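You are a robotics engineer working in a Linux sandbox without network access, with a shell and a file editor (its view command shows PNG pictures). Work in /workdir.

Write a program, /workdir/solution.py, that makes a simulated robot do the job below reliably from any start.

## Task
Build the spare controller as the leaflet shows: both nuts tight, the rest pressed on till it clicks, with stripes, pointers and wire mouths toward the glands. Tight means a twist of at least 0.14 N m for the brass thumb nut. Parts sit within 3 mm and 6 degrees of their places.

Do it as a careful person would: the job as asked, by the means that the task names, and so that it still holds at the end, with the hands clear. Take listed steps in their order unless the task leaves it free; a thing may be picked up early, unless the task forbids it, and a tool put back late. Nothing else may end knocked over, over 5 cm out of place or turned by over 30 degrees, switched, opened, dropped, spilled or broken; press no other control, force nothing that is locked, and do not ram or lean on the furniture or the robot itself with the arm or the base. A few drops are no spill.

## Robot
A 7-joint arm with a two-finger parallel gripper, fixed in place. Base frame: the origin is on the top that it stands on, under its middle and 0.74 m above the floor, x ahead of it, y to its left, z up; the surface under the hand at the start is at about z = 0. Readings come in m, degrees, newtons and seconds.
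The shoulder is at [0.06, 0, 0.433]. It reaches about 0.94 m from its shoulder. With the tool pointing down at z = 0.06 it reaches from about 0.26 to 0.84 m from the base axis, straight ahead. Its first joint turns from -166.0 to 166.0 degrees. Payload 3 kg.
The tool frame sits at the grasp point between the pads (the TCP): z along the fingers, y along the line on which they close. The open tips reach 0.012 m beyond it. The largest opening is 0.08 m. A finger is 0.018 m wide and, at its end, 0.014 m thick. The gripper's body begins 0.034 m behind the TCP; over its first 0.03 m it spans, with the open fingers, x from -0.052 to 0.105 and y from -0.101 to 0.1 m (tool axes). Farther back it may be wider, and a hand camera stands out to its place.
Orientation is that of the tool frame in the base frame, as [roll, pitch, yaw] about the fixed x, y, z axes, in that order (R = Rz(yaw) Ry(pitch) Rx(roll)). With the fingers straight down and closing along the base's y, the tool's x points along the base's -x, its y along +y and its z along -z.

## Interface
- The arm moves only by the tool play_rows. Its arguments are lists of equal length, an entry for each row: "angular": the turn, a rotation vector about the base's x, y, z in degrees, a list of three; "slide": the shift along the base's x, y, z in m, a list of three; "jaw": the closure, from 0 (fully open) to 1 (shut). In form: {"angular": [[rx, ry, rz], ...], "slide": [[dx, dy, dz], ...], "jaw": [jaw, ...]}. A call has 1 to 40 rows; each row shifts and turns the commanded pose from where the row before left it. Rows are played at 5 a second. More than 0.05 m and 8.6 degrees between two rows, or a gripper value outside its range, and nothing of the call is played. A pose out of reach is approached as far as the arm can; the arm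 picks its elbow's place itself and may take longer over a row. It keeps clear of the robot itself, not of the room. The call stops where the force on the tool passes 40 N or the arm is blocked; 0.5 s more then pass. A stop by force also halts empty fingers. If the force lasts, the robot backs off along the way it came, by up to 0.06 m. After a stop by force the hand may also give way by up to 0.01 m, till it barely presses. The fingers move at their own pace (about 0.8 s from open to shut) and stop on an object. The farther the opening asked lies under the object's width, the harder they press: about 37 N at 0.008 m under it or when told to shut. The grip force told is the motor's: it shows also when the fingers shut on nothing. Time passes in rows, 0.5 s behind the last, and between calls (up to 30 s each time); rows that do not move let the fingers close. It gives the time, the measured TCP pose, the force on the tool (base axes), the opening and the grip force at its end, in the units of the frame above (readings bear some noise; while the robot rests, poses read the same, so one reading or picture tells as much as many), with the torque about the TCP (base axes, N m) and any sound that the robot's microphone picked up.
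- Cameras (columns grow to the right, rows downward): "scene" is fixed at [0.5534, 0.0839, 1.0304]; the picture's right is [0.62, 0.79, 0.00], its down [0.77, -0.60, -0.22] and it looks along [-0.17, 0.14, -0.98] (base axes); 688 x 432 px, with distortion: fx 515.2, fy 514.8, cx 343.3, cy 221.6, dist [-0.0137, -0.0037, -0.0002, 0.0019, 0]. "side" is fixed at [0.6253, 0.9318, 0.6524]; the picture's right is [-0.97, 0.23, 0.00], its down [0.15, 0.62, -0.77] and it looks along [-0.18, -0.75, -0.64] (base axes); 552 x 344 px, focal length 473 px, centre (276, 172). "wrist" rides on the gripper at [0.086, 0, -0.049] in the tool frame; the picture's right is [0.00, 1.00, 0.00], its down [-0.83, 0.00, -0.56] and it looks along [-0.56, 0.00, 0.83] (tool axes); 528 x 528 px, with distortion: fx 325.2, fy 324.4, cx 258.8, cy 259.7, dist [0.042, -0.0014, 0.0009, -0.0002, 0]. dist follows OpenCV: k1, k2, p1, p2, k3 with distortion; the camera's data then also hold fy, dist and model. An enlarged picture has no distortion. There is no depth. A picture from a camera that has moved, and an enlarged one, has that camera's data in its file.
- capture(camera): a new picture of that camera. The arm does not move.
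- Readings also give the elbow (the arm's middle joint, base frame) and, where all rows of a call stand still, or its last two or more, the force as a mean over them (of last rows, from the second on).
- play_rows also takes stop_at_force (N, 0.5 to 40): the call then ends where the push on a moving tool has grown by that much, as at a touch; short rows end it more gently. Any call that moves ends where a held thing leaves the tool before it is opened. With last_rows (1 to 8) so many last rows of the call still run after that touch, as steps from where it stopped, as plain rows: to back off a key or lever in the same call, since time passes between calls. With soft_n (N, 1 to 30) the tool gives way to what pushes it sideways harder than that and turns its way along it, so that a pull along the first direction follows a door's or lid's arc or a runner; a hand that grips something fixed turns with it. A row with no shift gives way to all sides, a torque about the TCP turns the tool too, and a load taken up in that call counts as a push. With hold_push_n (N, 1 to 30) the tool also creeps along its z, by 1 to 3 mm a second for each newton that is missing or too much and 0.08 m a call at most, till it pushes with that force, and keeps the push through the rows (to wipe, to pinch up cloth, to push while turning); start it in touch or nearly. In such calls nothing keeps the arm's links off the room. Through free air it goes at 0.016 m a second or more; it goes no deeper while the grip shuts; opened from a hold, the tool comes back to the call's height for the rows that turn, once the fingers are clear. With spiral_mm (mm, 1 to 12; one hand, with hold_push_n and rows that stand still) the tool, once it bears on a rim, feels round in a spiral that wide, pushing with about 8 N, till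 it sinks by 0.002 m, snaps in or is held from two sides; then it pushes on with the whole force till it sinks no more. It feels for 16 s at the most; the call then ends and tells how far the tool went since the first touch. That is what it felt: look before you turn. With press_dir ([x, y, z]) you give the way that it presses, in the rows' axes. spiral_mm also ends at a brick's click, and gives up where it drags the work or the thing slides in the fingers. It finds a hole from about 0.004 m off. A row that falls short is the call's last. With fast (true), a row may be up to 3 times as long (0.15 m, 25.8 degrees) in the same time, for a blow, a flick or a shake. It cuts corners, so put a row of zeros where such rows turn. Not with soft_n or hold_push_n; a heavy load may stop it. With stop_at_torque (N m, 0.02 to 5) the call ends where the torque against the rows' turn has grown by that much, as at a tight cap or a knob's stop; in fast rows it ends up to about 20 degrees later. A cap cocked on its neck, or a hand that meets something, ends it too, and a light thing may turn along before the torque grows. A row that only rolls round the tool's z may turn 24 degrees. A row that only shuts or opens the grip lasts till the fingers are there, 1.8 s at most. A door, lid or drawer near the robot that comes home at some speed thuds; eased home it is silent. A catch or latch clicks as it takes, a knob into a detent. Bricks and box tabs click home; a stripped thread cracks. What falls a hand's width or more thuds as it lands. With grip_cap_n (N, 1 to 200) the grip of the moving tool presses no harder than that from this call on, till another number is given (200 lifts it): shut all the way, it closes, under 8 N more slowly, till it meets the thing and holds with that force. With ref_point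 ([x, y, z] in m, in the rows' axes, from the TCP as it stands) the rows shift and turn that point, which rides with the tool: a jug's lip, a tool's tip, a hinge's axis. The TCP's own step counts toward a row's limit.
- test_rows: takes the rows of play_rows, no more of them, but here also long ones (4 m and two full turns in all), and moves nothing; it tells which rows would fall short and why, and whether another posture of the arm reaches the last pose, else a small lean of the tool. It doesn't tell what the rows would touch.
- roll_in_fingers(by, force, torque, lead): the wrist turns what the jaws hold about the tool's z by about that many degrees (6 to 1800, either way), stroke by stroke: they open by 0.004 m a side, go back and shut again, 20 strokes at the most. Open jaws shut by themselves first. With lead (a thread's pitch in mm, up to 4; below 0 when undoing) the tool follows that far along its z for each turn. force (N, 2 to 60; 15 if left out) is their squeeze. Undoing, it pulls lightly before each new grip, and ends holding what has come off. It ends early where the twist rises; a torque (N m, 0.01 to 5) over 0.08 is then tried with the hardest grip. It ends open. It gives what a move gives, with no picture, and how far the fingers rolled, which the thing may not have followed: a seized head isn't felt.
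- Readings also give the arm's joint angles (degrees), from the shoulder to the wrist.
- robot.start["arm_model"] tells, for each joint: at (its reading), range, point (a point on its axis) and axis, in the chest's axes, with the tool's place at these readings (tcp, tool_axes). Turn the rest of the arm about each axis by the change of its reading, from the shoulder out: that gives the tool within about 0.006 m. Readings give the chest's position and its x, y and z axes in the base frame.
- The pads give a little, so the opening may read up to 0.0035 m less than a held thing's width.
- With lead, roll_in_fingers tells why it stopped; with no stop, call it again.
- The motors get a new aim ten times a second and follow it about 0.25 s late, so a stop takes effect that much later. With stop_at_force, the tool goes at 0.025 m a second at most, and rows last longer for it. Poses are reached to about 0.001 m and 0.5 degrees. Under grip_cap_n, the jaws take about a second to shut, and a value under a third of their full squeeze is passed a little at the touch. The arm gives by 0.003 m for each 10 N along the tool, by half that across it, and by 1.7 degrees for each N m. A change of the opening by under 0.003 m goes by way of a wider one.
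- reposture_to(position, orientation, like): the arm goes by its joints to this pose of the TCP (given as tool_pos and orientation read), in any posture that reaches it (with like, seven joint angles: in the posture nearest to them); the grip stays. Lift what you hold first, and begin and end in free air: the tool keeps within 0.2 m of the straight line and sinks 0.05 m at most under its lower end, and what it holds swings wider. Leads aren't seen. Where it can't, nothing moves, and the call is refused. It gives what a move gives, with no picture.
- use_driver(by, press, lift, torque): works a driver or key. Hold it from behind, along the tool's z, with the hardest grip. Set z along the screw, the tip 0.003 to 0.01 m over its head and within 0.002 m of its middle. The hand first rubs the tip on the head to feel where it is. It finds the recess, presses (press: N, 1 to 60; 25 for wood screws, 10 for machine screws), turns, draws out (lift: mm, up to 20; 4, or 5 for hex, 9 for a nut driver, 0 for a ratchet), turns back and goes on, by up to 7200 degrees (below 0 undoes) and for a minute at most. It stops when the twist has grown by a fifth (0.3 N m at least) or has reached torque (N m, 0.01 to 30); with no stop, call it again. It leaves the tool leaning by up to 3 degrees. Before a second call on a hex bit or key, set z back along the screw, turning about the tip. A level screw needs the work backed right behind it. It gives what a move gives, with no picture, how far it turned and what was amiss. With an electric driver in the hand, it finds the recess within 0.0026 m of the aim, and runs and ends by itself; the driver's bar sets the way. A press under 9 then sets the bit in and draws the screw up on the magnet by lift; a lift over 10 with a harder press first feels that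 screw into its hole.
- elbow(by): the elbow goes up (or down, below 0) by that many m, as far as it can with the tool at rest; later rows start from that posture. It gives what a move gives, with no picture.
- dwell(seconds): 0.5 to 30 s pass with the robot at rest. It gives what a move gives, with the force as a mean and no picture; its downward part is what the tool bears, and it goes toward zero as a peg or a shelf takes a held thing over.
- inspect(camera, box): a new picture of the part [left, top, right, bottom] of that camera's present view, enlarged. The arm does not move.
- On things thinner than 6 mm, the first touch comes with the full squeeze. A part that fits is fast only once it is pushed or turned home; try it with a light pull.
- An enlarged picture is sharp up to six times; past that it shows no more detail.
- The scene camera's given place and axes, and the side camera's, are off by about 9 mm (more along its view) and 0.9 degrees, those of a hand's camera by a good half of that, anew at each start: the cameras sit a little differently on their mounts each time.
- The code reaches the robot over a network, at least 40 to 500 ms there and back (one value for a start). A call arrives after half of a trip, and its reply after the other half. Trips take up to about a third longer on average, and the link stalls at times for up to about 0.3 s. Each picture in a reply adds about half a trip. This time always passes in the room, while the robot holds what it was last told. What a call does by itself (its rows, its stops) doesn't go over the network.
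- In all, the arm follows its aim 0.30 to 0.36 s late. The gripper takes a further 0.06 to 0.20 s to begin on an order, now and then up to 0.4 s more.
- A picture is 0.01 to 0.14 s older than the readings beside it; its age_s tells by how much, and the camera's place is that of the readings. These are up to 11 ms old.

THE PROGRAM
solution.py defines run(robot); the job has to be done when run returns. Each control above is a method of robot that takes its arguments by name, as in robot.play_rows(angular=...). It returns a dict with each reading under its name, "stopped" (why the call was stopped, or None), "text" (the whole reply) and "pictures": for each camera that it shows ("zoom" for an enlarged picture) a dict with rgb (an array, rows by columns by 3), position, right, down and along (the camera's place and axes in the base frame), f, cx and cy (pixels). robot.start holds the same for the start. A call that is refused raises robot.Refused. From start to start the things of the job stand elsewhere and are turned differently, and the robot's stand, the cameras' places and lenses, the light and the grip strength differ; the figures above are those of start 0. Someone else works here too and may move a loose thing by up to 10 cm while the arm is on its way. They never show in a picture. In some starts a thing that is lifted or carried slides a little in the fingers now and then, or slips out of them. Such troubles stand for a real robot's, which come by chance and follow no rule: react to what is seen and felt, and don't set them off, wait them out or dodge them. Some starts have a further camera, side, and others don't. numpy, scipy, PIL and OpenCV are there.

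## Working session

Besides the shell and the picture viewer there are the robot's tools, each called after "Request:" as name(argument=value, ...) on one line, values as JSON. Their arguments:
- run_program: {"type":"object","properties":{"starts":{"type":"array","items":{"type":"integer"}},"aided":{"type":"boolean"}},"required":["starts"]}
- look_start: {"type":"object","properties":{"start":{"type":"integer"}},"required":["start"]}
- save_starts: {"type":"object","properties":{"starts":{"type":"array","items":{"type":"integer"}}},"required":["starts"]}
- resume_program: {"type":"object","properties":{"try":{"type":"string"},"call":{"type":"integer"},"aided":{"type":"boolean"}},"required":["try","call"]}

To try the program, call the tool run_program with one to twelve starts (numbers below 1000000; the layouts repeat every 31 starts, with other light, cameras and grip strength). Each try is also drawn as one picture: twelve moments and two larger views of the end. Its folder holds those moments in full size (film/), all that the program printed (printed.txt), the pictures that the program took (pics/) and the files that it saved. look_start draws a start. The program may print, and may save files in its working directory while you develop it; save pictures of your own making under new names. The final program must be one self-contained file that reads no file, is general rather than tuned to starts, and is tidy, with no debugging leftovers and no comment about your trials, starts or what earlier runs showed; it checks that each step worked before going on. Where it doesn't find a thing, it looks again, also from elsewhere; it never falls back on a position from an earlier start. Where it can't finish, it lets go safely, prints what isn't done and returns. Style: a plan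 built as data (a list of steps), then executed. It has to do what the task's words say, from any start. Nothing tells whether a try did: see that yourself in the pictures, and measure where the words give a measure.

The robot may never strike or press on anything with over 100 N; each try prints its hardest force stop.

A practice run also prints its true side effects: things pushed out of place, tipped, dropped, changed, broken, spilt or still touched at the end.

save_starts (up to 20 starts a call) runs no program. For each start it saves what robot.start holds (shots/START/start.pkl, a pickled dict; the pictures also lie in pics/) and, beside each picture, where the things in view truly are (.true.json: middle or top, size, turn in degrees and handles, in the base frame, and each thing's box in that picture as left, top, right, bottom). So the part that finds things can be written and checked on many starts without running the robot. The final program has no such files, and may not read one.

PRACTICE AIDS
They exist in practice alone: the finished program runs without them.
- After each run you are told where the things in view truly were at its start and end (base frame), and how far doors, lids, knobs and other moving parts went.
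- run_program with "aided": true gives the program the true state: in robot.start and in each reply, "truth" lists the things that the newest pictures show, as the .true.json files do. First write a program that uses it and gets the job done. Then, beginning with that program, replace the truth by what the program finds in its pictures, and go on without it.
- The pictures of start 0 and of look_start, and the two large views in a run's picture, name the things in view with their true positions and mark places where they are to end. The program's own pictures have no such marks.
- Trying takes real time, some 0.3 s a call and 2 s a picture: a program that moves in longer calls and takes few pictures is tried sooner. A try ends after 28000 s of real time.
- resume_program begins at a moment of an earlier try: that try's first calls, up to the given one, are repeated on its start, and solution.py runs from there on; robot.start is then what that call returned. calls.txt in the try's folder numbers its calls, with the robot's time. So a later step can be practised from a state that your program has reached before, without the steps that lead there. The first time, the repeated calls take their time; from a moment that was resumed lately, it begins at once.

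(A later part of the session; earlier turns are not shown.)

```bash
cd /workdir; cat src/10_skills.py src/11_plan.py; cat dev/hook.py; cat res; cat dev/h2.py
```

```text
# ---------------------------------------------------------------- handling

class Fitter:
    """Takes things up, turns them and puts them in their places."""

    LIGHT, FIRM = 4, 200  # limits of the grip: one that lets a part swivel, and none
    PRESS = 24  # the force with which a part is pressed home
    TIGHT = 0.2  # the twist for a nut, in N m

    def __init__(self, robot):
        self.arm = Arm(robot)
        self.scene = Scene(self.arm)
        self.planner = Planner(self.scene)
        self.whim = 0.0

    def come_down(self, tool, short):
        """From above, stop that far short of a pose and get exactly over it."""
        if self.arm.feel(above(tool, short), 5, 4) > 3:
            raise Trouble("something is under the hand")
        self.arm.settle(above(tool, short))

    def pick(self, grasp):
        arm, thing, hold = self.arm, grasp.thing, grasp.hold
        self.scene.go(above(thing.pose @ inverse(hold.pose)))
        arm.grip(hold.width + 2 * grasp.spare)
        if not self.scene.confirm(thing):
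            self.scene.things.remove(thing)
            raise Trouble(f"the {thing.kind.name} isn't where it was", thing.centre)
        tool = thing.pose @ inverse(hold.pose)
        self.come_down(tool, 30)
        if arm.feel(tool, 4, 2) > 3:
            raise Trouble(f"the fingers don't get round the {thing.kind.name}")
        if arm.reply["stopped"]:
            arm.rise(0.8)
        arm.grip(0, self.LIGHT if grasp.swivel else self.FIRM)
        if not -4 < arm.opening - hold.width < 2.5:
            arm.grip(max(arm.opening, hold.width) + 2 * grasp.spare)
            raise Trouble(f"the fingers didn't close on the {thing.kind.name} as planned")
        self.scene.things.remove(thing)
        arm.load = Hold(thing.kind, shift(apply(inverse(arm.pose), tool[:3, 3]) * (1, 0, 1)) @ hold.pose)
        arm.rise(12, step=4)
        arm.rise(HOVER - 12, step=12)

    def examine(self):
        """Bring the hold up to date; tell whether it was about as expected."""
        expected = self.arm.load
        pose, support = self.scene.measure_hold()
        if support > 0.12:
            self.arm.load = Hold(expected.kind, pose)
        distance, turned = gap(expected.pose, self.arm.load.pose)
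        return distance < 2 and turned < 5

    def swivel(self):
        """Turn the loosely held part upright by stroking its pins against the case's wall."""
        arm, path = self.arm, self.planner.swivel_path(self.arm.load)
        if path is not None:
            self.scene.go(above(path[0]))
            self.come_down(path[0], 0)
            arm.glide(*path[1:], step=5, bend=5, stop_at_force=10)
            arm.load = arm.load.swivelled(arm.load.lean)
            arm.rise(HOVER, step=12)

    def let_go(self, spare):
        """Open the fingers by that much on each side and lift the hand; the load is then a thing on its own."""
        arm, hold, self.arm.load = self.arm, self.arm.load, None
        thing = self.scene.add(hold.kind, arm.pose @ hold.pose)
        arm.grip(hold.width + 2 * spare)
        arm.rise(24, step=4)
        arm.rise(HOVER - 24, step=12)
        return thing

    def restudy(self, thing):
        """Look at a thing that was just let go of."""
        if thing.kind in FLAT_THINGS:
            return self.scene.study_flat(thing)
        self.scene.things.remove(thing)
        if not self.scene.study(thing.centre, thing.kind.paint):
            raise Trouble(f"the {thing.kind.name} isn't where it was put", thing.centre)

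    def set_down(self):
        """Put the load on a clear piece of the table."""
        tool = self.planner.resting_place(self.arm.load)
        self.scene.go(above(tool))
        self.arm.feel(above(tool, 8), 4, 4)
        if not self.arm.reply["stopped"]:
            self.arm.feel(above(tool, -6), 2.5, 1)
        self.restudy(self.let_go(5))

    def enter(self, seat, within):
        """Lower the load into or onto its seat, feeling for the way in; tell whether it got that near."""
        arm, hold = self.arm, self.arm.load
        tool = seat @ inverse(hold.pose)
        self.come_down(tool, hold.kind.entry + 3)
        if arm.feel(above(tool, -1), 4, 1) > within:
            arm.play(arm.STILL.repeat(3, 0), hold_push_n=10, spiral_mm=4, press_dir=[0, 0, -1])
            arm.aim = arm.pose
        return arm.pose[2, 3] - tool[2, 3] < within

    def unload(self):
        """Take the pressure off what the hand bears on."""
        for _ in range(3):
            force = np.asarray(self.arm.reply["contact_force"])
            if np.linalg.norm(force) > 3:
                self.arm.glide(shift(force / 3.2) @ self.arm.aim, step=3, rest=2)

    def park(self):
        """Stand the load in its holder, to take it up again another way."""
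        kind = self.arm.load.kind
        holder = self.scene.of(HOLDERS[kind][0])[0]
        self.scene.study_flat(holder)
        sockets = self.planner.sockets(kind)
        socket = sockets[self.planner.seatings(self.arm.load, sockets, self.scene.terrain()).argmin()]
        self.scene.go(above(socket @ inverse(self.arm.load.pose)))
        self.examine()
        if not self.enter(socket, kind.entry - 3):
            raise Trouble(f"the {kind.name} doesn't go into its holder", holder.centre)
        self.unload()
        self.restudy(self.let_go(4))

    def bring(self, seats):
        """Take the load over the best of these seats and return that seat, or else park it or set it down."""
        for _ in range(4):
            costs = self.planner.choices(self.arm.load, seats)
            least = [cost.min(initial=np.inf) for cost in costs]
            if min(least) < least[0] or not len(seats):
                break
            seat = seats[costs[0].argmin()]
            self.scene.go(above(seat @ inverse(self.arm.load.pose)))
            if self.examine():
                return seat
        self.park() if least[1] < least[2] else self.set_down()
        return None

    def fetch(self, things, seats):
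        """Take up the handiest of these things, and bring it over a seat if it can go straight there."""
        grasp = min((self.planner.grasp_for(thing, seats, self.whim) for thing in things), key=lambda grasp: grasp.cost)
        if grasp.cost == np.inf:
            raise Trouble(f"the fingers have no room at the {grasp.thing.kind.name}")
        self.pick(grasp)
        for _ in range(2 * grasp.swivel):
            if self.arm.load.swivels:
                self.swivel()
                self.examine()
        self.arm.grip(0, self.FIRM)
        return self.bring(seats)

    def insert(self, kind, seats, within):
        """Get a loose thing of that kind that near to one of the seats, and return the seat."""
        for _ in range(4):
            if not self.scene.loose(kind):
                raise Trouble(f"no {kind.name} is to be seen")
            seat = self.fetch(self.scene.loose(kind), ways_round(kind, seats))
            for _ in range(3 * (seat is not None)):
                if self.enter(seat, within):
                    return seat
                self.arm.glide(above(seat @ inverse(self.arm.load.pose)), step=6)
                self.examine()
            if self.arm.load:
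                raise Trouble(f"the {kind.name} doesn't go into its place")
        raise Trouble(f"no way was found to hold the {kind.name} over its place")

    def press_with_tips(self, part, seat):
        """Press a part home with the shut fingers."""
        arm, top = self.arm, apply(seat, Z * (part.kind.size[2] + TIP))
        tools = np.array([shift(top) @ pointing_down(side) for side in range(0, 360, 15)])
        terrain = self.scene.terrain(part)
        tool = tools[self.planner.strain(tools, sunk(terrain, tools, 0, 1) + sunk(terrain, tools, 0, 4) / 10).argmin()]
        self.scene.go(above(tool))
        arm.grip(0, self.FIRM)
        self.come_down(tool, part.kind.entry + 6)
        arm.feel(above(tool, -15), self.PRESS, 1)
        arm.glide(above(tool), step=6)

    def sits(self, thing, seat, count=2):
        """Whether new views show a thing in its seat."""
        shape, others = thing.kind.shape, self.scene.around(thing.centre, but=thing)
        views = self.scene.look(apply(seat, shape.middle), count, 250, 2 * shape.radius + 30, slant=40)
        pose, support = fit_edges(shape, seat, views, (3, 2, 1.3, 0.9), (2, 2, 3, 2, 2, 5), others=others)
        seen = support.mean() > 0.15 and likeness(shape, pose, views, others)[thing.kind.paint] > 0.3
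        thing.pose = pose
        return seen and gap(pose, seat)[0] < 2 and unlikeness(thing.kind, pose, seat) < 5

    def screw(self, seat):
        """Run down the nut that sits on its stud; tell whether it got tight."""
        arm = self.arm
        tools = np.array([seat @ shift(0, 0, 26) @ pointing_down(side) for side in range(0, 360, 30)])
        joints, strains = arm.kinematics.solve(tools)
        tool = tools[(strains + np.abs(joints[:, 6] - arm.joints[6]) / 100).argmin()]
        self.scene.go(above(tool))
        arm.grip(30)
        self.come_down(tool, 0)
        for _ in range(5):
            text = arm.note(arm.robot.roll_in_fingers(by=720, lead=1.0, torque=self.TIGHT))["stopped"]
            if text:
                break
        arm.aim = arm.pose
        arm.grip(34)
        arm.rise(HOVER, step=8)
        return "torque asked for" in (text or "")


# ---------------------------------------------------------------- the job

class Job(Fitter):
    """The steps of the leaflet. Each either ends with its work checked or raises Trouble."""

    ATTEMPTS = 6

    def take_stock(self):
        self.scene.take_stock()

    def clear_site(self):
        """Take away the parts that lie in the case or on the board."""
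        for _ in range(8):
            sites = [(thing.kind.shape, inverse(thing.pose)) for thing in self.scene.of(CASE, BOARD)]
            lying = [part for part in self.scene.loose(*PARTS) for shape, back in sites
                     if shape.distance(apply(back, [part.centre]) * (1, 1, 0) + Z * (shape.low[2] + 1 + 4 * (shape is CASE.shape)))[0] < 0]
            if not lying:
                return
            self.fetch(lying, ways_round(lying[0].kind, []))
        raise Trouble("the case doesn't get empty")

    def set_board(self):
        seat = self.scene.case.pose @ shift(0, 0, POST)
        self.clear_site()
        for board in self.scene.loose(BOARD):
            self.scene.study_flat(board)
        self.insert(BOARD, [seat], 3)
        self.unload()
        board = self.let_go(5)
        if not self.sits(board, seat, 4):
            raise Trouble("the board doesn't lie on its posts")
        board.loose = False

    def seats(self, kind, places):
        """The seats at these places on the board that are still free."""
        seats = [self.scene.of(BOARD)[0].pose @ shift(place) for place in places]
        fixed = [part for part in self.scene.of(kind) if not part.loose]
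        return [seat for seat in seats if all(gap(seat, part.pose)[0] > 8 for part in fixed)]

    def fasten(self, kind, *places):
        while self.seats(kind, places):
            seat = self.insert(kind, self.seats(kind, places), 7)
            self.unload()
            nut = self.let_go(4)
            if not (self.screw(seat) and self.sits(nut, seat)):
                raise Trouble("the nut isn't tight on the board")
            nut.loose = False

    def press_on(self, kind, *places):
        while self.seats(kind, places):
            self.arm.sounds = ""
            seat = self.insert(kind, self.seats(kind, places), kind.entry - 2)
            self.arm.feel(above(seat @ inverse(self.arm.load.pose), -15), self.PRESS, 1)
            self.unload()
            part = self.let_go(2.2)
            if not self.arm.sounds:
                self.press_with_tips(part, seat)
            if not self.sits(part, seat):
                raise Trouble(f"the {kind.name} doesn't sit in its place")
            part.loose = False

    def recover(self, trouble):
        """Get the hand free and empty, and look again at what lies where."""
        arm = self.arm
        place = trouble.args[1] if len(trouble.args) > 1 else arm.pose[:3, 3]
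        if arm.load and arm.opening < arm.load.width - 4.5:
            arm.load = None
        if arm.load:
            self.set_down()
        if self.scene.case:
            self.scene.search(place)

    def perform(self, step):
        """Do a step, recovering from what goes wrong; return the last trouble if it can't be done."""
        trouble = None
        for attempt in range(self.ATTEMPTS):
            self.whim = 0.7 * attempt
            try:
                if trouble:
                    self.recover(trouble)
                step.action(self, *step.arguments)
                return None
            except Trouble as new:
                trouble = new
                print(f"{step.title}: {trouble.args[0]}")
        return trouble

    def withdraw(self):
        """Leave the hand empty and high above the table."""
        try:
            if self.arm.load:
                self.set_down()
            self.scene.go(turn(Z * heading(self.arm.pose[:3, 3])) @ shift(430, 0, 330) @ pointing_down(180))
        except Trouble as trouble:
            print(trouble.args[0])


def step(title, action, *arguments):
    return SimpleNamespace(title=title, action=action, arguments=arguments)


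PLAN = [  # places are in the board's frame
    step("find the things", Job.take_stock),
    step("board onto the studs", Job.set_board),
    step("both nuts tight", Job.fasten, NUT, *((x, y, 2) for x, y in STUDS)),
    step("both capacitors", Job.press_on, CAPACITOR, (-36, 33, SOCKET), (-4, 33, SOCKET)),
    step("relay", Job.press_on, RELAY, (-52, -2, SOCKET)),
    step("fuse", Job.press_on, FUSE, (38, 0, SOCKET)),
    step("two-way plug", Job.press_on, PLUGS[2], (-50, -36, SOCKET)),
    step("three-way plug", Job.press_on, PLUGS[3], (-12, -36, SOCKET)),
    step("four-way plug", Job.press_on, PLUGS[4], (32, -36, SOCKET)),
    step("both knobs", Job.press_on, KNOB, (34, 34, 10.5), (66, 34, 10.5)),
]


def run(robot):
    job = Job(robot)
    for number, step in enumerate(PLAN):
        if job.perform(step):
            print("Not done:", "; ".join(left.title for left in PLAN[number:]))
            break
    else:
        print("The controller is built.")
    job.withdraw()


# ======== development only
import pickle,time,os,traceback,resource
np.set_printoptions(precision=2,suppress=True,linewidth=200)
LOG=[]; TRUTH={}; STATES={}; FULL=[]; RESUME=None; ONLY=None; GOON=False
NAMES={'capacitor':'capac','relay':'relay','fuse':'blade fuse','2-way plug':'two-way','3-way plug':'three-way','4-way plug':'four-way','knob':'control knob','thumb nut':'thumb nut','circuit board':'circuit b','short holder':'short parts','long holder':'long parts'}
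KINDS={k.name:k for k in (CASE,BOARD,SHORT_HOLDER,LONG_HOLDER,LEAFLET,PLATE,*PARTS)}
BORING=('t','tool_pos','orientation','contact_force','ft_torque','gripper_width','grasp_force','joint angles','elbow','chest position','chest axes','stops so far',"joints allow a turn about the tool's z of")
class Spy:
    def __init__(s,r): s.r=r; s.start=r.start; s.Refused=r.Refused; s.n=0; s.truth=[]; s.t=0; s.tag=''
    def __getattr__(s,name):
        f=getattr(s.r,name)
        def call(**k):
            s.n+=1; r=f(**k); s.t=r.get('t',s.t)
            if name in('capture','inspect'):
                s.truth=r.get('truth') or []
                for t in s.truth:
                    if 'centre' in t: TRUTH[t['name'],tuple(np.round(t['centre'],2))]=t
                p=dict(list(r['pictures'].values())[0]); p['rgb']=cv2.imencode('.png',p['rgb'])[1]; L=JOB.arm.load
                LOG.append(dict(n=s.n,pic=p,tool=pose_of(r) if 'tool_pos' in r else None,truth=s.truth,w=r.get('gripper_width'),load=L and (L.kind.name,L.pose),tag='/'.join(STACK),things=[(t.kind.name,t.pose) for t in JOB.scene.things]))
            else:
                o={a:b for a,b in k.items() if a not in('slide','angular','jaw')}
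                FULL.append(f"{s.n} {s.t:.0f} {'/'.join(STACK[-3:])} {name if name!='play_rows' else len(k['jaw'])} {o or ''} {np.round(pose_of(r)[:3,3],1)} F{r['contact_force']} w{r['gripper_width']*1000:.1f} "+' | '.join(l for l in r['text'].split('\n') if l.split(':')[0] not in BORING))
            return r
        return call
def say(*a): print(f'[{SPY.n} {SPY.t:.0f}]',*a,flush=True); FULL.append('>> '+' '.join(map(str,a)))
def note(*a): FULL.append('>> '+' '.join(map(str,a)))
def versus(kind,pose):
    T=[t for t in SPY.truth if NAMES.get(kind.name,'??') in t['name'] and 'centre' in t]
    if not T: return ''
    c=apply(pose,kind.shape.middle); t=min(T,key=lambda t:np.linalg.norm(np.array(t['centre'])*1000-c))
    dy=(heading(pose[:3,0])-t['yaw']+180)%360-180; dy=0 if not kind.alike else (dy+90)%180-90 if kind.alike==180 else dy
    return f"err {(c-np.array(t['centre'])*1000).round(1)} yaw {dy:.0f} tilt {angle(pose[:3,2],Z):.0f}/{t['tilt']}"
STACK=[]
def wrap(owner,name,after=None,stack=False):
    f=owner[name] if isinstance(owner,dict) else getattr(owner,name)
    def g(*a,**k):
        if stack: STACK.append(name)
        try: r=f(*a,**k)
        finally:
            if stack: STACK.pop()
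        if after: after(r,*a,**k)
        return r
    if isinstance(owner,dict): owner[name]=g
    else: setattr(owner,name,g)
def dump():
    scene=JOB.scene
    pickle.dump(dict(log=LOG,truth=list(TRUTH.values()),nominal=scene.arm.mount,mount=scene.mount,wood=scene.wood,things=STATES[min(STATES)]['things'] if STATES else [(t.kind.name,t.pose,t.loose) for t in scene.things],start={k:v for k,v in SPY.start.items() if k!='pictures'}),open('log.pkl','wb'))
    pickle.dump(STATES,open('states.pkl','wb')); open('full.txt','w').write('\n'.join(FULL)+'\n')
def keep(title):
    S=JOB.scene; B=S.bench
    if B: STATES[SPY.n]=dict(title=title,things=[(t.kind.name,t.pose,t.loose) for t in S.things],mount=S.mount,nominal=JOB.arm.mount,wood=S.wood,heights=np.uint16(B.heights[::5,::5]),bare=np.packbits(B.bare),top=np.packbits(B.top),aim=JOB.arm.aim,jaw=JOB.arm.jaw,start=START)
def restore(st):
    S=JOB.scene; S.things=[]
    for n,p,l in st['things']: S.add(KINDS[n],p).loose=l
    S.case=S.of(CASE)[0]; S.mount=st['mount']; JOB.arm.mount=st['nominal']; S.wood=st['wood']; JOB.arm.jaw=st['jaw']
    B=S.bench=Bench.__new__(Bench); rows,columns=np.indices(np.array(Terrain.CELLS)//5); B.places=np.dstack([columns+.5,rows+.5,0*rows])*5+np.r_[Terrain.CORNER,0]
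    B.heights=cv2.resize(np.float32(st['heights']),Terrain.CELLS[::-1],interpolation=cv2.INTER_NEAREST); B.bare,B.top=(np.unpackbits(st[k]).reshape(rows.shape)>0 for k in('bare','top'))
for n in 'come_down pick examine swivel let_go restudy set_down enter unload park press_with_tips sits screw recover'.split(): wrap(Job,n,stack=True)
for n in 'go study study_flat confirm survey'.split(): wrap(Scene,n,stack=True)
wrap(Arm,'settle',lambda r,s,g,**k: note('settled',twist_between(g,s.pose).round(2)),True)
wrap(globals(),'calibrate',lambda r,p,v,n: note('calibrate',round(r[2],3),twist_between(n,r[1]).round(1),round(heading(r[0][:3,0]),1)))
wrap(globals(),'find_flat',lambda r,k,*a: note('flat',k.name,round(r[1],2),r[0] is not None and versus(k,r[0])))
LAST={}
wrap(globals(),'likeness',lambda r,*a: LAST.__setitem__('like',r))
wrap(globals(),'fit_edges',lambda r,*a,**k: LAST.__setitem__('fit',r))
wrap(Scene,'study',lambda r,s,place,paint: (note if r else say)('study',paint,place.round(),r and (r.kind.name,versus(r.kind,r.pose),round(LAST['like'][paint],2))))
def conf(f):
    def g(s,t):
        p=t.pose; r=f(s,t); (note if r else say)('confirm',t.kind.name,r,twist_between(p,LAST['fit'][0]).round(1),round(LAST['fit'][1].mean(),2),round(LAST['like'][t.kind.paint],2),versus(t.kind,t.pose)); return r
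    return g
Scene.confirm=conf(Scene.confirm)
wrap(globals(),'fit_hold',lambda r,k,p,*a: note('hold',k.name,'moved',twist_between(p@shift(k.centre),r[0]@shift(k.centre)).round(1),round(r[1],2),versus(k,JOB.arm.pose@r[0])))
wrap(Job,'sits',lambda r,s,t,seat,*a: (note if r else say)('sits',t.kind.name,r,twist_between(seat,t.pose).round(1),round(LAST['fit'][1].mean(),2),round(LAST['like'][t.kind.paint],2),versus(t.kind,t.pose),s.arm.sounds))
wrap(Job,'enter',lambda r,s,seat,w: (note if r else say)('enter',s.arm.load.kind.name,r,twist_between(seat@inverse(s.arm.load.pose),s.arm.pose).round(1)))
def gf(r,s,t,*a): note('grasp',t.kind.name,t.centre.round(),round(r.cost,1),r.cost<np.inf and f"lean {r.hold.lean:.0f} w {r.hold.width:.0f} bite {r.hold.bite:.1f} spare {r.spare} swivel {r.swivel}")
wrap(Planner,'grasp_for',gf)
def perf(f):
    def g(s,st):
        global RESUME
        if RESUME:
            if st.title!=RESUME['title']: return None
            restore(RESUME); RESUME=None
        if ONLY and ONLY[0]<=0: return None
        if ONLY: ONLY[0]-=1
        keep(st.title); note('STEP',st.title); r=f(s,st); dump()
        if r and GOON and s.scene.case:
            say('GIVEN UP',st.title)
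            try: s.recover(r)
            except Trouble as t: say(t)
            return None
        return r
    return g
Job.perform=perf(Job.perform)
_init=Job.__init__
def init(s,robot):
    global JOB; JOB=s; _init(s,robot)
Job.__init__=init
_run=run
def run(robot):
    global SPY,START
    SPY=Spy(robot); START={k:v for k,v in robot.start.items() if k!='pictures'}; t0=time.time(); c0=time.process_time()
    if RESUME:
        START=RESUME['start']; SPY.start={**robot.start,'arm_model':START['arm_model'],'chest position':START['chest position'],'pictures':{'wrist':START['lens']}}
    else: START['lens']={**robot.start['pictures']['wrist'],'rgb':np.zeros((528,528,0))}
    try: _run(SPY)
    except Exception: traceback.print_exc(); print(traceback.format_exc()[-900:])
    finally: dump(); say('end',len(LOG),'pictures',round(time.time()-t0),'s real',round(time.process_time()-c0),'s cpu',resource.getrusage(0).ru_maxrss//1000,'MB')
#!/usr/bin/env python3
# res RUN [title-prefix [steps]] : list states or build solution.py to resume at one
import sys,glob,pickle,subprocess,base64,zlib
d=glob.glob(f'/workdir/runs/{sys.argv[1]}*')[0]; S=pickle.load(open(d+'/states.pkl','rb'))
if len(sys.argv)<3: print({n:s['title'] for n,s in S.items()}); sys.exit()
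n=[n for n,s in S.items() if s['title'].startswith(sys.argv[2])][0]
open('/tmp/res.py','w').write(f"import base64,zlib\nRESUME=pickle.loads(zlib.decompress(base64.b64decode({base64.b64encode(zlib.compress(pickle.dumps(S[n])))!r})))\n"+(f"ONLY=[{sys.argv[3]}]\n" if len(sys.argv)>3 else ''))
subprocess.run(['./mk','dev/hook.py','/tmp/res.py']+sys.argv[4:],cwd='/workdir'); print('resume',d.split('/')[-1],'call',n)
from e import *
only=os.environ.get('K'); ims=[]
for r in sys.argv[1:]:
    D=load(r); print('==',r)
    for i,l in enumerate(D['log']):
        if 'examine' in l['tag'] and (not only or l['load'][0] in only.split(',')):
            k=KINDS[l['load'][0]]; v=view_of(D,i,-100) if 0 else None
            p=dict(l['pic']); p['rgb']=cv2.imdecode(p['rgb'],1); v=View(p,camera_pose(p)@inverse(D['nominal']),D['mount']); T=v.tool
            h=Hold(k,l['load'][1]); c=apply(T@h.pose,k.shape.middle); judge_paints(v,D['wood'],v.scale(c)); v.pose=D['mount']
            t=min([t for t in l['truth'] if NAMES[k.name] in t['name']],key=lambda t:np.linalg.norm(np.array(t['centre'])*1000-c))
            F=[(FINGER,turn(Z*s)@shift(0,l['w']*500,0)) for s in (0,180)]
            t0=time.time(); P,s=fit_hold(k,h.pose[None],v,F); wide=''
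            if s<.3:
                G=np.array([shift(x,0,z)@q for q in h.swivelled(h.lean-np.arange(-15,106,15)).pose for x,z in((0,0),(3,2),(-2,-3))]); P,s=fit_hold(k,G,v,F); wide='wide'
            ex=''
            if k is CAPACITOR:
                Q,con=find_stripe(P,v); ex=f"stripe {gap(P,Q)[1]:.0f} con {con:.2f} yaw {(heading((T@Q)[:3,0])-t['yaw']+180)%360-180:.0f}"
            W=T@P; print(l['n'],k.name,round(s,2),'err',(apply(W,k.shape.middle)-np.array(t['centre'])*1000).round(1),f"tilt {angle(W[:3,2],Z):.0f}/{t['tilt']} yaw {(heading(W[:3,0])-t['yaw']+180)%360-180:.0f}",wide,ex,f"{time.time()-t0:.1f}s")
            ims.append(draw(v,[(k.shape,P)]))
cv2.imwrite('/tmp/p.png',grid(ims[:20],5,320))
```

```bash
cd /workdir; ls runs | tail -12; for r in runs/024*; do echo $r; tail -2 $r/printed.txt; done; cat dev/st; cat dev/e.py; free -m; nproc; grep -n "STEP" runs/024_start0/full.txt | head -20
```

```text
021_start82
021_start83
021_start84
021_start85
021_start86
022_start0
023_start0
024_start0
024_start32
024_start33
024_start34
zz
runs/024_start0
The controller is built.
[918 2625] end 304 pictures 3567 s real 334 s cpu 600 MB
runs/024_start32
The controller is built.
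[1101 3342] end 388 pictures 4180 s real 414 s cpu 632 MB
runs/024_start33
The controller is built.
[1580 4340] end 572 pictures 4995 s real 502 s cpu 752 MB
runs/024_start34
The controller is built.
[1308 3152] end 292 pictures 3760 s real 449 s cpu 569 MB
#!/bin/sh
# st RUN step-title-regex : condensed log of a step
sed -n "/STEP $2/,/STEP [a-z]/p" runs/$1*/full.txt > runs/zz/full.txt
dev/show zz 0 99999 | grep -v -e 'settled' -e 'pick/come_down' -e 'study .*None' -e ' pick [0-9]*  ' -e ' unload ' -e 'pick 1 {g200}.* w[0-9.]* mf.*xx' | sed -e 's/ mf: \[[^]]*\]//' -e 's/stopped in row . *: it sank and bears.*/SANK/' -e "s/roll_in_fingers {[^}]*}/ROLL/" -e 's/  */ /g'
import sys; sys.path.insert(0,'/workdir/dev')
from tools import *
use(globals())
import time
KINDS={k.name:k for k in (CASE,BOARD,SHORT_HOLDER,LONG_HOLDER,LEAFLET,PLATE,*PARTS)}
NAMES={'capacitor':'capac','relay':'relay','fuse':'blade fuse','2-way plug':'two-way','3-way plug':'three-way','4-way plug':'four-way','knob':'control knob','thumb nut':'thumb nut','circuit board':'circuit b','short holder':'short parts','long holder':'long parts'}
def grid(ims,n,s):
    ims=[cv2.resize(i,(s,s),interpolation=cv2.INTER_AREA) for i in ims]; ims+=[ims[0]*0]*(-len(ims)%n)
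    return np.vstack([np.hstack(ims[i:i+n]) for i in range(0,len(ims),n)])
def view_of(D,i,fringe=4.):
    l=D['log'][i]; p=dict(l['pic']); p['rgb']=cv2.imdecode(p['rgb'],1); v=View(p,camera_pose(p)@inverse(D['nominal']),D['mount'])
    for s in (0,180): v.usable[v.covered(FINGER.solids,v.tool@turn(Z*s)@shift(0,(l['w'] if l['w'] is not None else .08)*500,0),fringe*v.focus/100)]=0
    return v
class FakeArm:
    def __init__(s,D): s.kinematics=Kinematics(D['start']); s.mount=D['nominal']; s.load=None; s.joints=np.array(D['start']['joint angles']); s.pose=pose_of(D['start'])
def scene_of(D,wide=True):
    S=Scene(FakeArm(D)); S.mount=D['mount']; S.wood=D['wood']; S.things=[Thing(KINDS[t[0]],t[1]) for t in D['things']]; S.case=S.of(CASE)[0]
    if wide:
        S.wide=[view_of(D,i) for i in range(20)]
        for i,v in enumerate(S.wide): judge_paints(v,S.wood,v.focus/(480 if i<8 else 400 if i<16 else 280))
        fixed=[t for t in S.things if t.kind not in PARTS]; S.claim(S.wide,fixed); S.bench=Bench(S.wide,fixed)
    return S
def truths(D,kind): return [np.array(t['centre'])*1000 for t in D['truth'] if NAMES[kind.name] in t['name']]
               total        used        free      shared  buff/cache   available
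Mem:            3987         363        3423          13         426        3623
Swap:              0           0           0
2
1:>> STEP find the things
82:>> STEP board onto the studs
138:>> STEP both nuts tight
211:>> STEP both capacitors
345:>> STEP relay
381:>> STEP fuse
421:>> STEP two-way plug
456:>> STEP three-way plug
484:>> STEP four-way plug
541:>> STEP both knobs
```

View /workdir/start0/pics/000_scene.png

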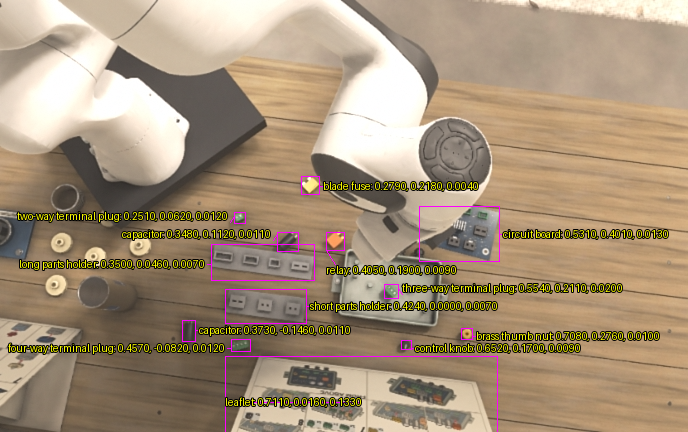

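```bash
cd /workdir; dev/st 024_start0 "both nuts" | cut -c1-260; grep -h "roll_in" runs/024_start*/full.txt | cut -c1-420 | head -30
```

```text
>> STEP both nuts tight
>> grasp thumb nut [708. 276. 10.] 1.4 lean 0 w 19 bite 7.3 spare 6.0 swivel False
>> grasp thumb nut [445. 285. 10.] 1.4 lean -0 w 19 bite 7.3 spare 6.0 swivel False
175 464 pick 1 {g200} [710.7 276.6 83.7] F[0.0, 0.0, -0.4] w30.5
>> confirm thumb nut True [ 0.1 -0.1 0. -0. 0. 0.4] 0.44 1.94 err [-0.4 -0.2 -0.3] yaw 0 tilt 0/0
178 472 pick 17 {s4} [710. 277.8 23.8] F[-0.2, -0.1, -0.7] w30.5 
179 473 pick 1 {g200} [710.1 277.7 23.8] F[-0.1, 0.3, 0.0] w17.6
182 477 1 {g200} [710. 277.4 83.4] F[-0.4, 0.7, 0.0] w17.6
>> hold thumb nut moved [ 0.3 -0.3 -0.7 -0.1 0.2 0. ] 0.41 err [ 0. -0.5 0.3] yaw 0 tilt 1/0
185 483 enter/come_down 13 {s5} [626. 243.6 55.8] F[0.2, -0.1, 0.1] w17.6 
186 486 enter 18 {s4} [626.2 242.8 46.5] F[-0.1, -0.2, 0.1] w17.6 stopped in row 12: F
>> enter thumb nut True [-0.1 -0.9 5.7 -0.1 -0.1 -0.1]
191 494 screw 1 {g200} [624.7 241.9 103.4] F[0.4, 0.5, -0.4] w30.1
192 498 screw/come_down 16 {s5} [624. 241.2 43.9] F[0.9, 0.0, 0.3] w30.1 
193 551 screw ROLL [624.5 241.2 41.2] F[0.7, -0.9, -0.2] w29.6 | fingers rolled: 720.0 | strokes: 6
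194 603 screw ROLL [624.7 241.1 39.1] F[-0.4, 0.6, 0.3] w29.6 | fingers rolled: 720.0 | strokes: 6
195 662 screw ROLL [624.4 239.5 38.5] F[0.0, -3.2, 0.4] w29.8 | fingers rolled: 720.0 | strokes: 7
196 693 screw ROLL [623.9 241.1 38.8] F[0.4, 0.0, -0.8] w28.9 | fingers rolled: 195.0 | strokes: 4 | stopped: the twist at the wrist rose to the torque asked for
197 694 screw 1 {g200} [623.9 241.1 38.8] F[0.2, -0.6, -0.8] w33.9
198 696 screw 8 [624. 241.5 98.8] F[-0.2, -1.0, 1.1] w33.9 
>> sits thumb nut True [-0.5 -0.3 0.3 0.2 -0. 2.1] 0.48 1.57 err [-0.3 -0.3 0.6] yaw 0 tilt 0/0 
>> grasp thumb nut [445. 285. 10.] 1.4 lean -0 w 19 bite 7.3 spare 6.0 swivel False
205 713 pick 1 {g200} [444.5 286.7 83.3] F[-0.7, 0.0, -0.6] w31.0
>> confirm thumb nut True [-0.1 -0.4 -0. 0. -0. -0. ] 0.36 0.8 err [-0.4 -1.3 -0.4] yaw 0 tilt 0/0
208 720 pick 17 {s4} [444.3 288.2 23.4] F[0.2, 0.3, 0.2] w31.0 
209 721 pick 1 {g200} [444.3 288.1 23.3] F[-0.1, -0.3, -0.7] w17.8
212 725 1 {g200} [444.2 286.5 82.6] F[-0.4, -0.9, 0.2] w17.8
>> hold thumb nut moved [ 0.5 -0.3 -0.9 -0.2 -0. 0. ] 0.51 err [-0.3 -1.1 1.2] yaw 0 tilt 0/0
215 732 enter/come_down 13 {s5} [489.5 178.3 55.3] F[0.2, 0.4, -0.9] w17.8 
217 736 enter 18 {s4} [488.8 177. 46.3] F[-0.1, -0.8, 0.0] w17.8 stopped in row 11: F
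>> enter thumb nut True [-0.4 -0.5 5.9 -0. 0.1 -0. ]
222 745 screw 1 {g200} [487.6 175.4 104.1] F[0.7, 0.5, -0.2] w29.6
223 749 screw/come_down 16 {s5} [487.8 175.8 43.7] F[0.3, -0.8, -1.0] w29.6 
225 794 screw ROLL [487.3 175.2 42.7] F[-0.4, -0.9, 0.0] w29.4 | fingers rolled: 720.0 | strokes: 5
226 846 screw ROLL [487.3 174.3 40.8] F[-0.9, 0.2, 0.6] w29.4 | fingers rolled: 720.0 | strokes: 5
227 899 screw ROLL [487.4 174.3 39.3] F[0.3, 0.4, 0.1] w29.2 | fingers rolled: 720.0 | strokes: 5
228 957 screw ROLL [487.5 174.6 38.7] F[0.7, -0.9, -0.9] w29.8 | fingers rolled: 720.0 | strokes: 5
229 996 screw ROLL [487.6 174.5 38.5] F[0.2, 0.4, 0.3] w29.7 | fingers rolled: 220.0 | strokes: 4 | stopped: the twist at the wrist rose to the torque asked for
230 997 screw 1 {g200} [487.6 174.5 38.4] F[0.3, -0.2, 0.7] w33.9
231 999 screw 8 [487.7 175. 98.4] F[0.3, 0.8, 0.3] w33.9 
>> sits thumb nut True [-0.7 -0.5 0.5 -1.3 -0.4 -1. ] 0.44 1.69 err [-0.6 -1.2 1. ] yaw 0 tilt 1/0 
>> STEP both capacitors
193 551 screw roll_in_fingers {'by': 720, 'lead': 1.0, 'torque': 0.2} [624.5 241.2  41.2] F[0.7, -0.9, -0.2] w29.6 mean force: [0.3, 0.11, -0.17] | fingers rolled: 720.0 | strokes: 6
194 603 screw roll_in_fingers {'by': 720, 'lead': 1.0, 'torque': 0.2} [624.7 241.1  39.1] F[-0.4, 0.6, 0.3] w29.6 mean force: [0.02, -0.09, -0.08] | fingers rolled: 720.0 | strokes: 6
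195 662 screw roll_in_fingers {'by': 720, 'lead': 1.0, 'torque': 0.2} [624.4 239.5  38.5] F[0.0, -3.2, 0.4] w29.8 mean force: [-0.47, -2.57, 0.19] | fingers rolled: 720.0 | strokes: 7
196 693 screw roll_in_fingers {'by': 720, 'lead': 1.0, 'torque': 0.2} [623.9 241.1  38.8] F[0.4, 0.0, -0.8] w28.9 mean force: [-0.12, -0.01, 0.17] | fingers rolled: 195.0 | strokes: 4 | stopped: the twist at the wrist rose to the torque asked for
225 794 screw roll_in_fingers {'by': 720, 'lead': 1.0, 'torque': 0.2} [487.3 175.2  42.7] F[-0.4, -0.9, 0.0] w29.4 mean force: [-0.05, -0.06, 0.05] | fingers rolled: 720.0 | strokes: 5
226 846 screw roll_in_fingers {'by': 720, 'lead': 1.0, 'torque': 0.2} [487.3 174.3  40.8] F[-0.9, 0.2, 0.6] w29.4 mean force: [-0.23, -0.09, -0.02] | fingers rolled: 720.0 | strokes: 5
227 899 screw roll_in_fingers {'by': 720, 'lead': 1.0, 'torque': 0.2} [487.4 174.3  39.3] F[0.3, 0.4, 0.1] w29.2 mean force: [-0.18, 0.02, 0.12] | fingers rolled: 720.0 | strokes: 5
228 957 screw roll_in_fingers {'by': 720, 'lead': 1.0, 'torque': 0.2} [487.5 174.6  38.7] F[0.7, -0.9, -0.9] w29.8 mean force: [-0.08, 0.08, 0.14] | fingers rolled: 720.0 | strokes: 5
229 996 screw roll_in_fingers {'by': 720, 'lead': 1.0, 'torque': 0.2} [487.6 174.5  38.5] F[0.2, 0.4, 0.3] w29.7 mean force: [0.01, 0.22, 0.02] | fingers rolled: 220.0 | strokes: 4 | stopped: the twist at the wrist rose to the torque asked for
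219 660 screw roll_in_fingers {'by': 720, 'lead': 1.0, 'torque': 0.2} [624.5 241.   42.8] F[0.0, -0.5, 0.3] w29.3 mean force: [0.26, -0.05, -0.02] | fingers rolled: 720.0 | strokes: 6
220 713 screw roll_in_fingers {'by': 720, 'lead': 1.0, 'torque': 0.2} [624.4 240.8  41.9] F[-1.1, 0.2, 0.5] w29.3 mean force: [-0.09, -0.03, -0.12] | fingers rolled: 720.0 | strokes: 6
221 766 screw roll_in_fingers {'by': 720, 'lead': 1.0, 'torque': 0.2} [624.  240.8  40. ] F[0.9, 0.8, -0.5] w29.3 mean force: [-0.06, 0.01, 0.04] | fingers rolled: 720.0 | strokes: 6
222 793 screw roll_in_fingers {'by': 720, 'lead': 1.0, 'torque': 0.2} [624.5 241.2  40.1] F[-0.8, 0.0, -0.1] w29.4 mean force: [0.04, -0.06, -0.04] | fingers rolled: 121.0 | strokes: 4 | stopped: the twist at the wrist rose to the torque asked for
251 907 screw roll_in_fingers {'by': 720, 'lead': 1.0, 'torque': 0.2} [487.5 174.2  42. ] F[-0.6, -0.3, -0.4] w30.0 mean force: [0.08, -0.1, 0.13] | fingers rolled: 720.0 | strokes: 5
252 959 screw roll_in_fingers {'by': 720, 'lead': 1.0, 'torque': 0.2} [487.6 174.2  38.9] F[0.7, 0.3, -0.3] w29.0 mean force: [-0.12, 0.14, 0.07] | fingers rolled: 720.0 | strokes: 5
253 1011 screw roll_in_fingers {'by': 720, 'lead': 1.0, 'torque': 0.2} [487.4 174.5  38.9] F[0.6, -0.5, 0.2] w29.0 mean force: [-0.14, -0.16, 0.46] | fingers rolled: 720.0 | strokes: 5
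254 1073 screw roll_in_fingers {'by': 720, 'lead': 1.0, 'torque': 0.2} [488.3 173.2  38.9] F[-1.2, -0.3, 0.6] w29.3 mean force: [-0.09, -0.13, 0.12] | fingers rolled: 720.0 | strokes: 6
255 1137 screw roll_in_fingers {'by': 720, 'lead': 1.0, 'torque': 0.2} [487.5 174.3  38.9] F[0.7, 0.1, -0.3] w29.9 mean force: [0.2, -0.16, 0.03] | fingers rolled: 683.0 | strokes: 6
207 621 screw roll_in_fingers {'by': 720, 'lead': 1.0, 'torque': 0.2} [481.8 270.9  42.3] F[-0.8, 0.5, 0.6] w29.0 mean force: [0.05, -0.05, -0.09] | fingers rolled: 720.0 | strokes: 6
208 676 screw roll_in_fingers {'by': 720, 'lead': 1.0, 'torque': 0.2} [481.8 271.1  39.5] F[-0.4, -0.5, -0.3] w29.0 mean force: [-0.07, -0.08, 0.12] | fingers rolled: 720.0 | strokes: 6
209 730 screw roll_in_fingers {'by': 720, 'lead': 1.0, 'torque': 0.2} [482.  270.9  38.9] F[-0.4, -0.1, 0.2] w29.0 mean force: [-0.24, 0.11, 0.19] | fingers rolled: 720.0 | strokes: 6
210 793 screw roll_in_fingers {'by': 720, 'lead': 1.0, 'torque': 0.2} [481.9 270.   38.4] F[0.4, -0.5, 0.2] w29.1 mean force: [0.11, -0.08, 0.1] | fingers rolled: 632.0 | strokes: 7 | stopped: the twist at the wrist rose to the torque asked for
243 917 screw roll_in_fingers {'by': 720, 'lead': 1.0, 'torque': 0.2} [338.  321.2  41.2] F[-0.5, 0.3, 0.0] w28.9 mean force: [-0.4, -0.24, 0.06] | fingers rolled: 720.0 | strokes: 6
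244 971 screw roll_in_fingers {'by': 720, 'lead': 1.0, 'torque': 0.2} [337.7 321.1  39.1] F[0.4, -0.5, -1.2] w28.9 mean force: [-0.01, 0.15, -0.22] | fingers rolled: 720.0 | strokes: 6
245 1064 screw roll_in_fingers {'by': 720, 'lead': 1.0, 'torque': 0.2} [321.8 307.8  38.4] F[0.2, -0.7, -0.6] w0.1 mean force: [-0.07, 0.04, 0.01] | fingers rolled: 520.0 | strokes: 6 | stopped: the grip shut on nothing
```

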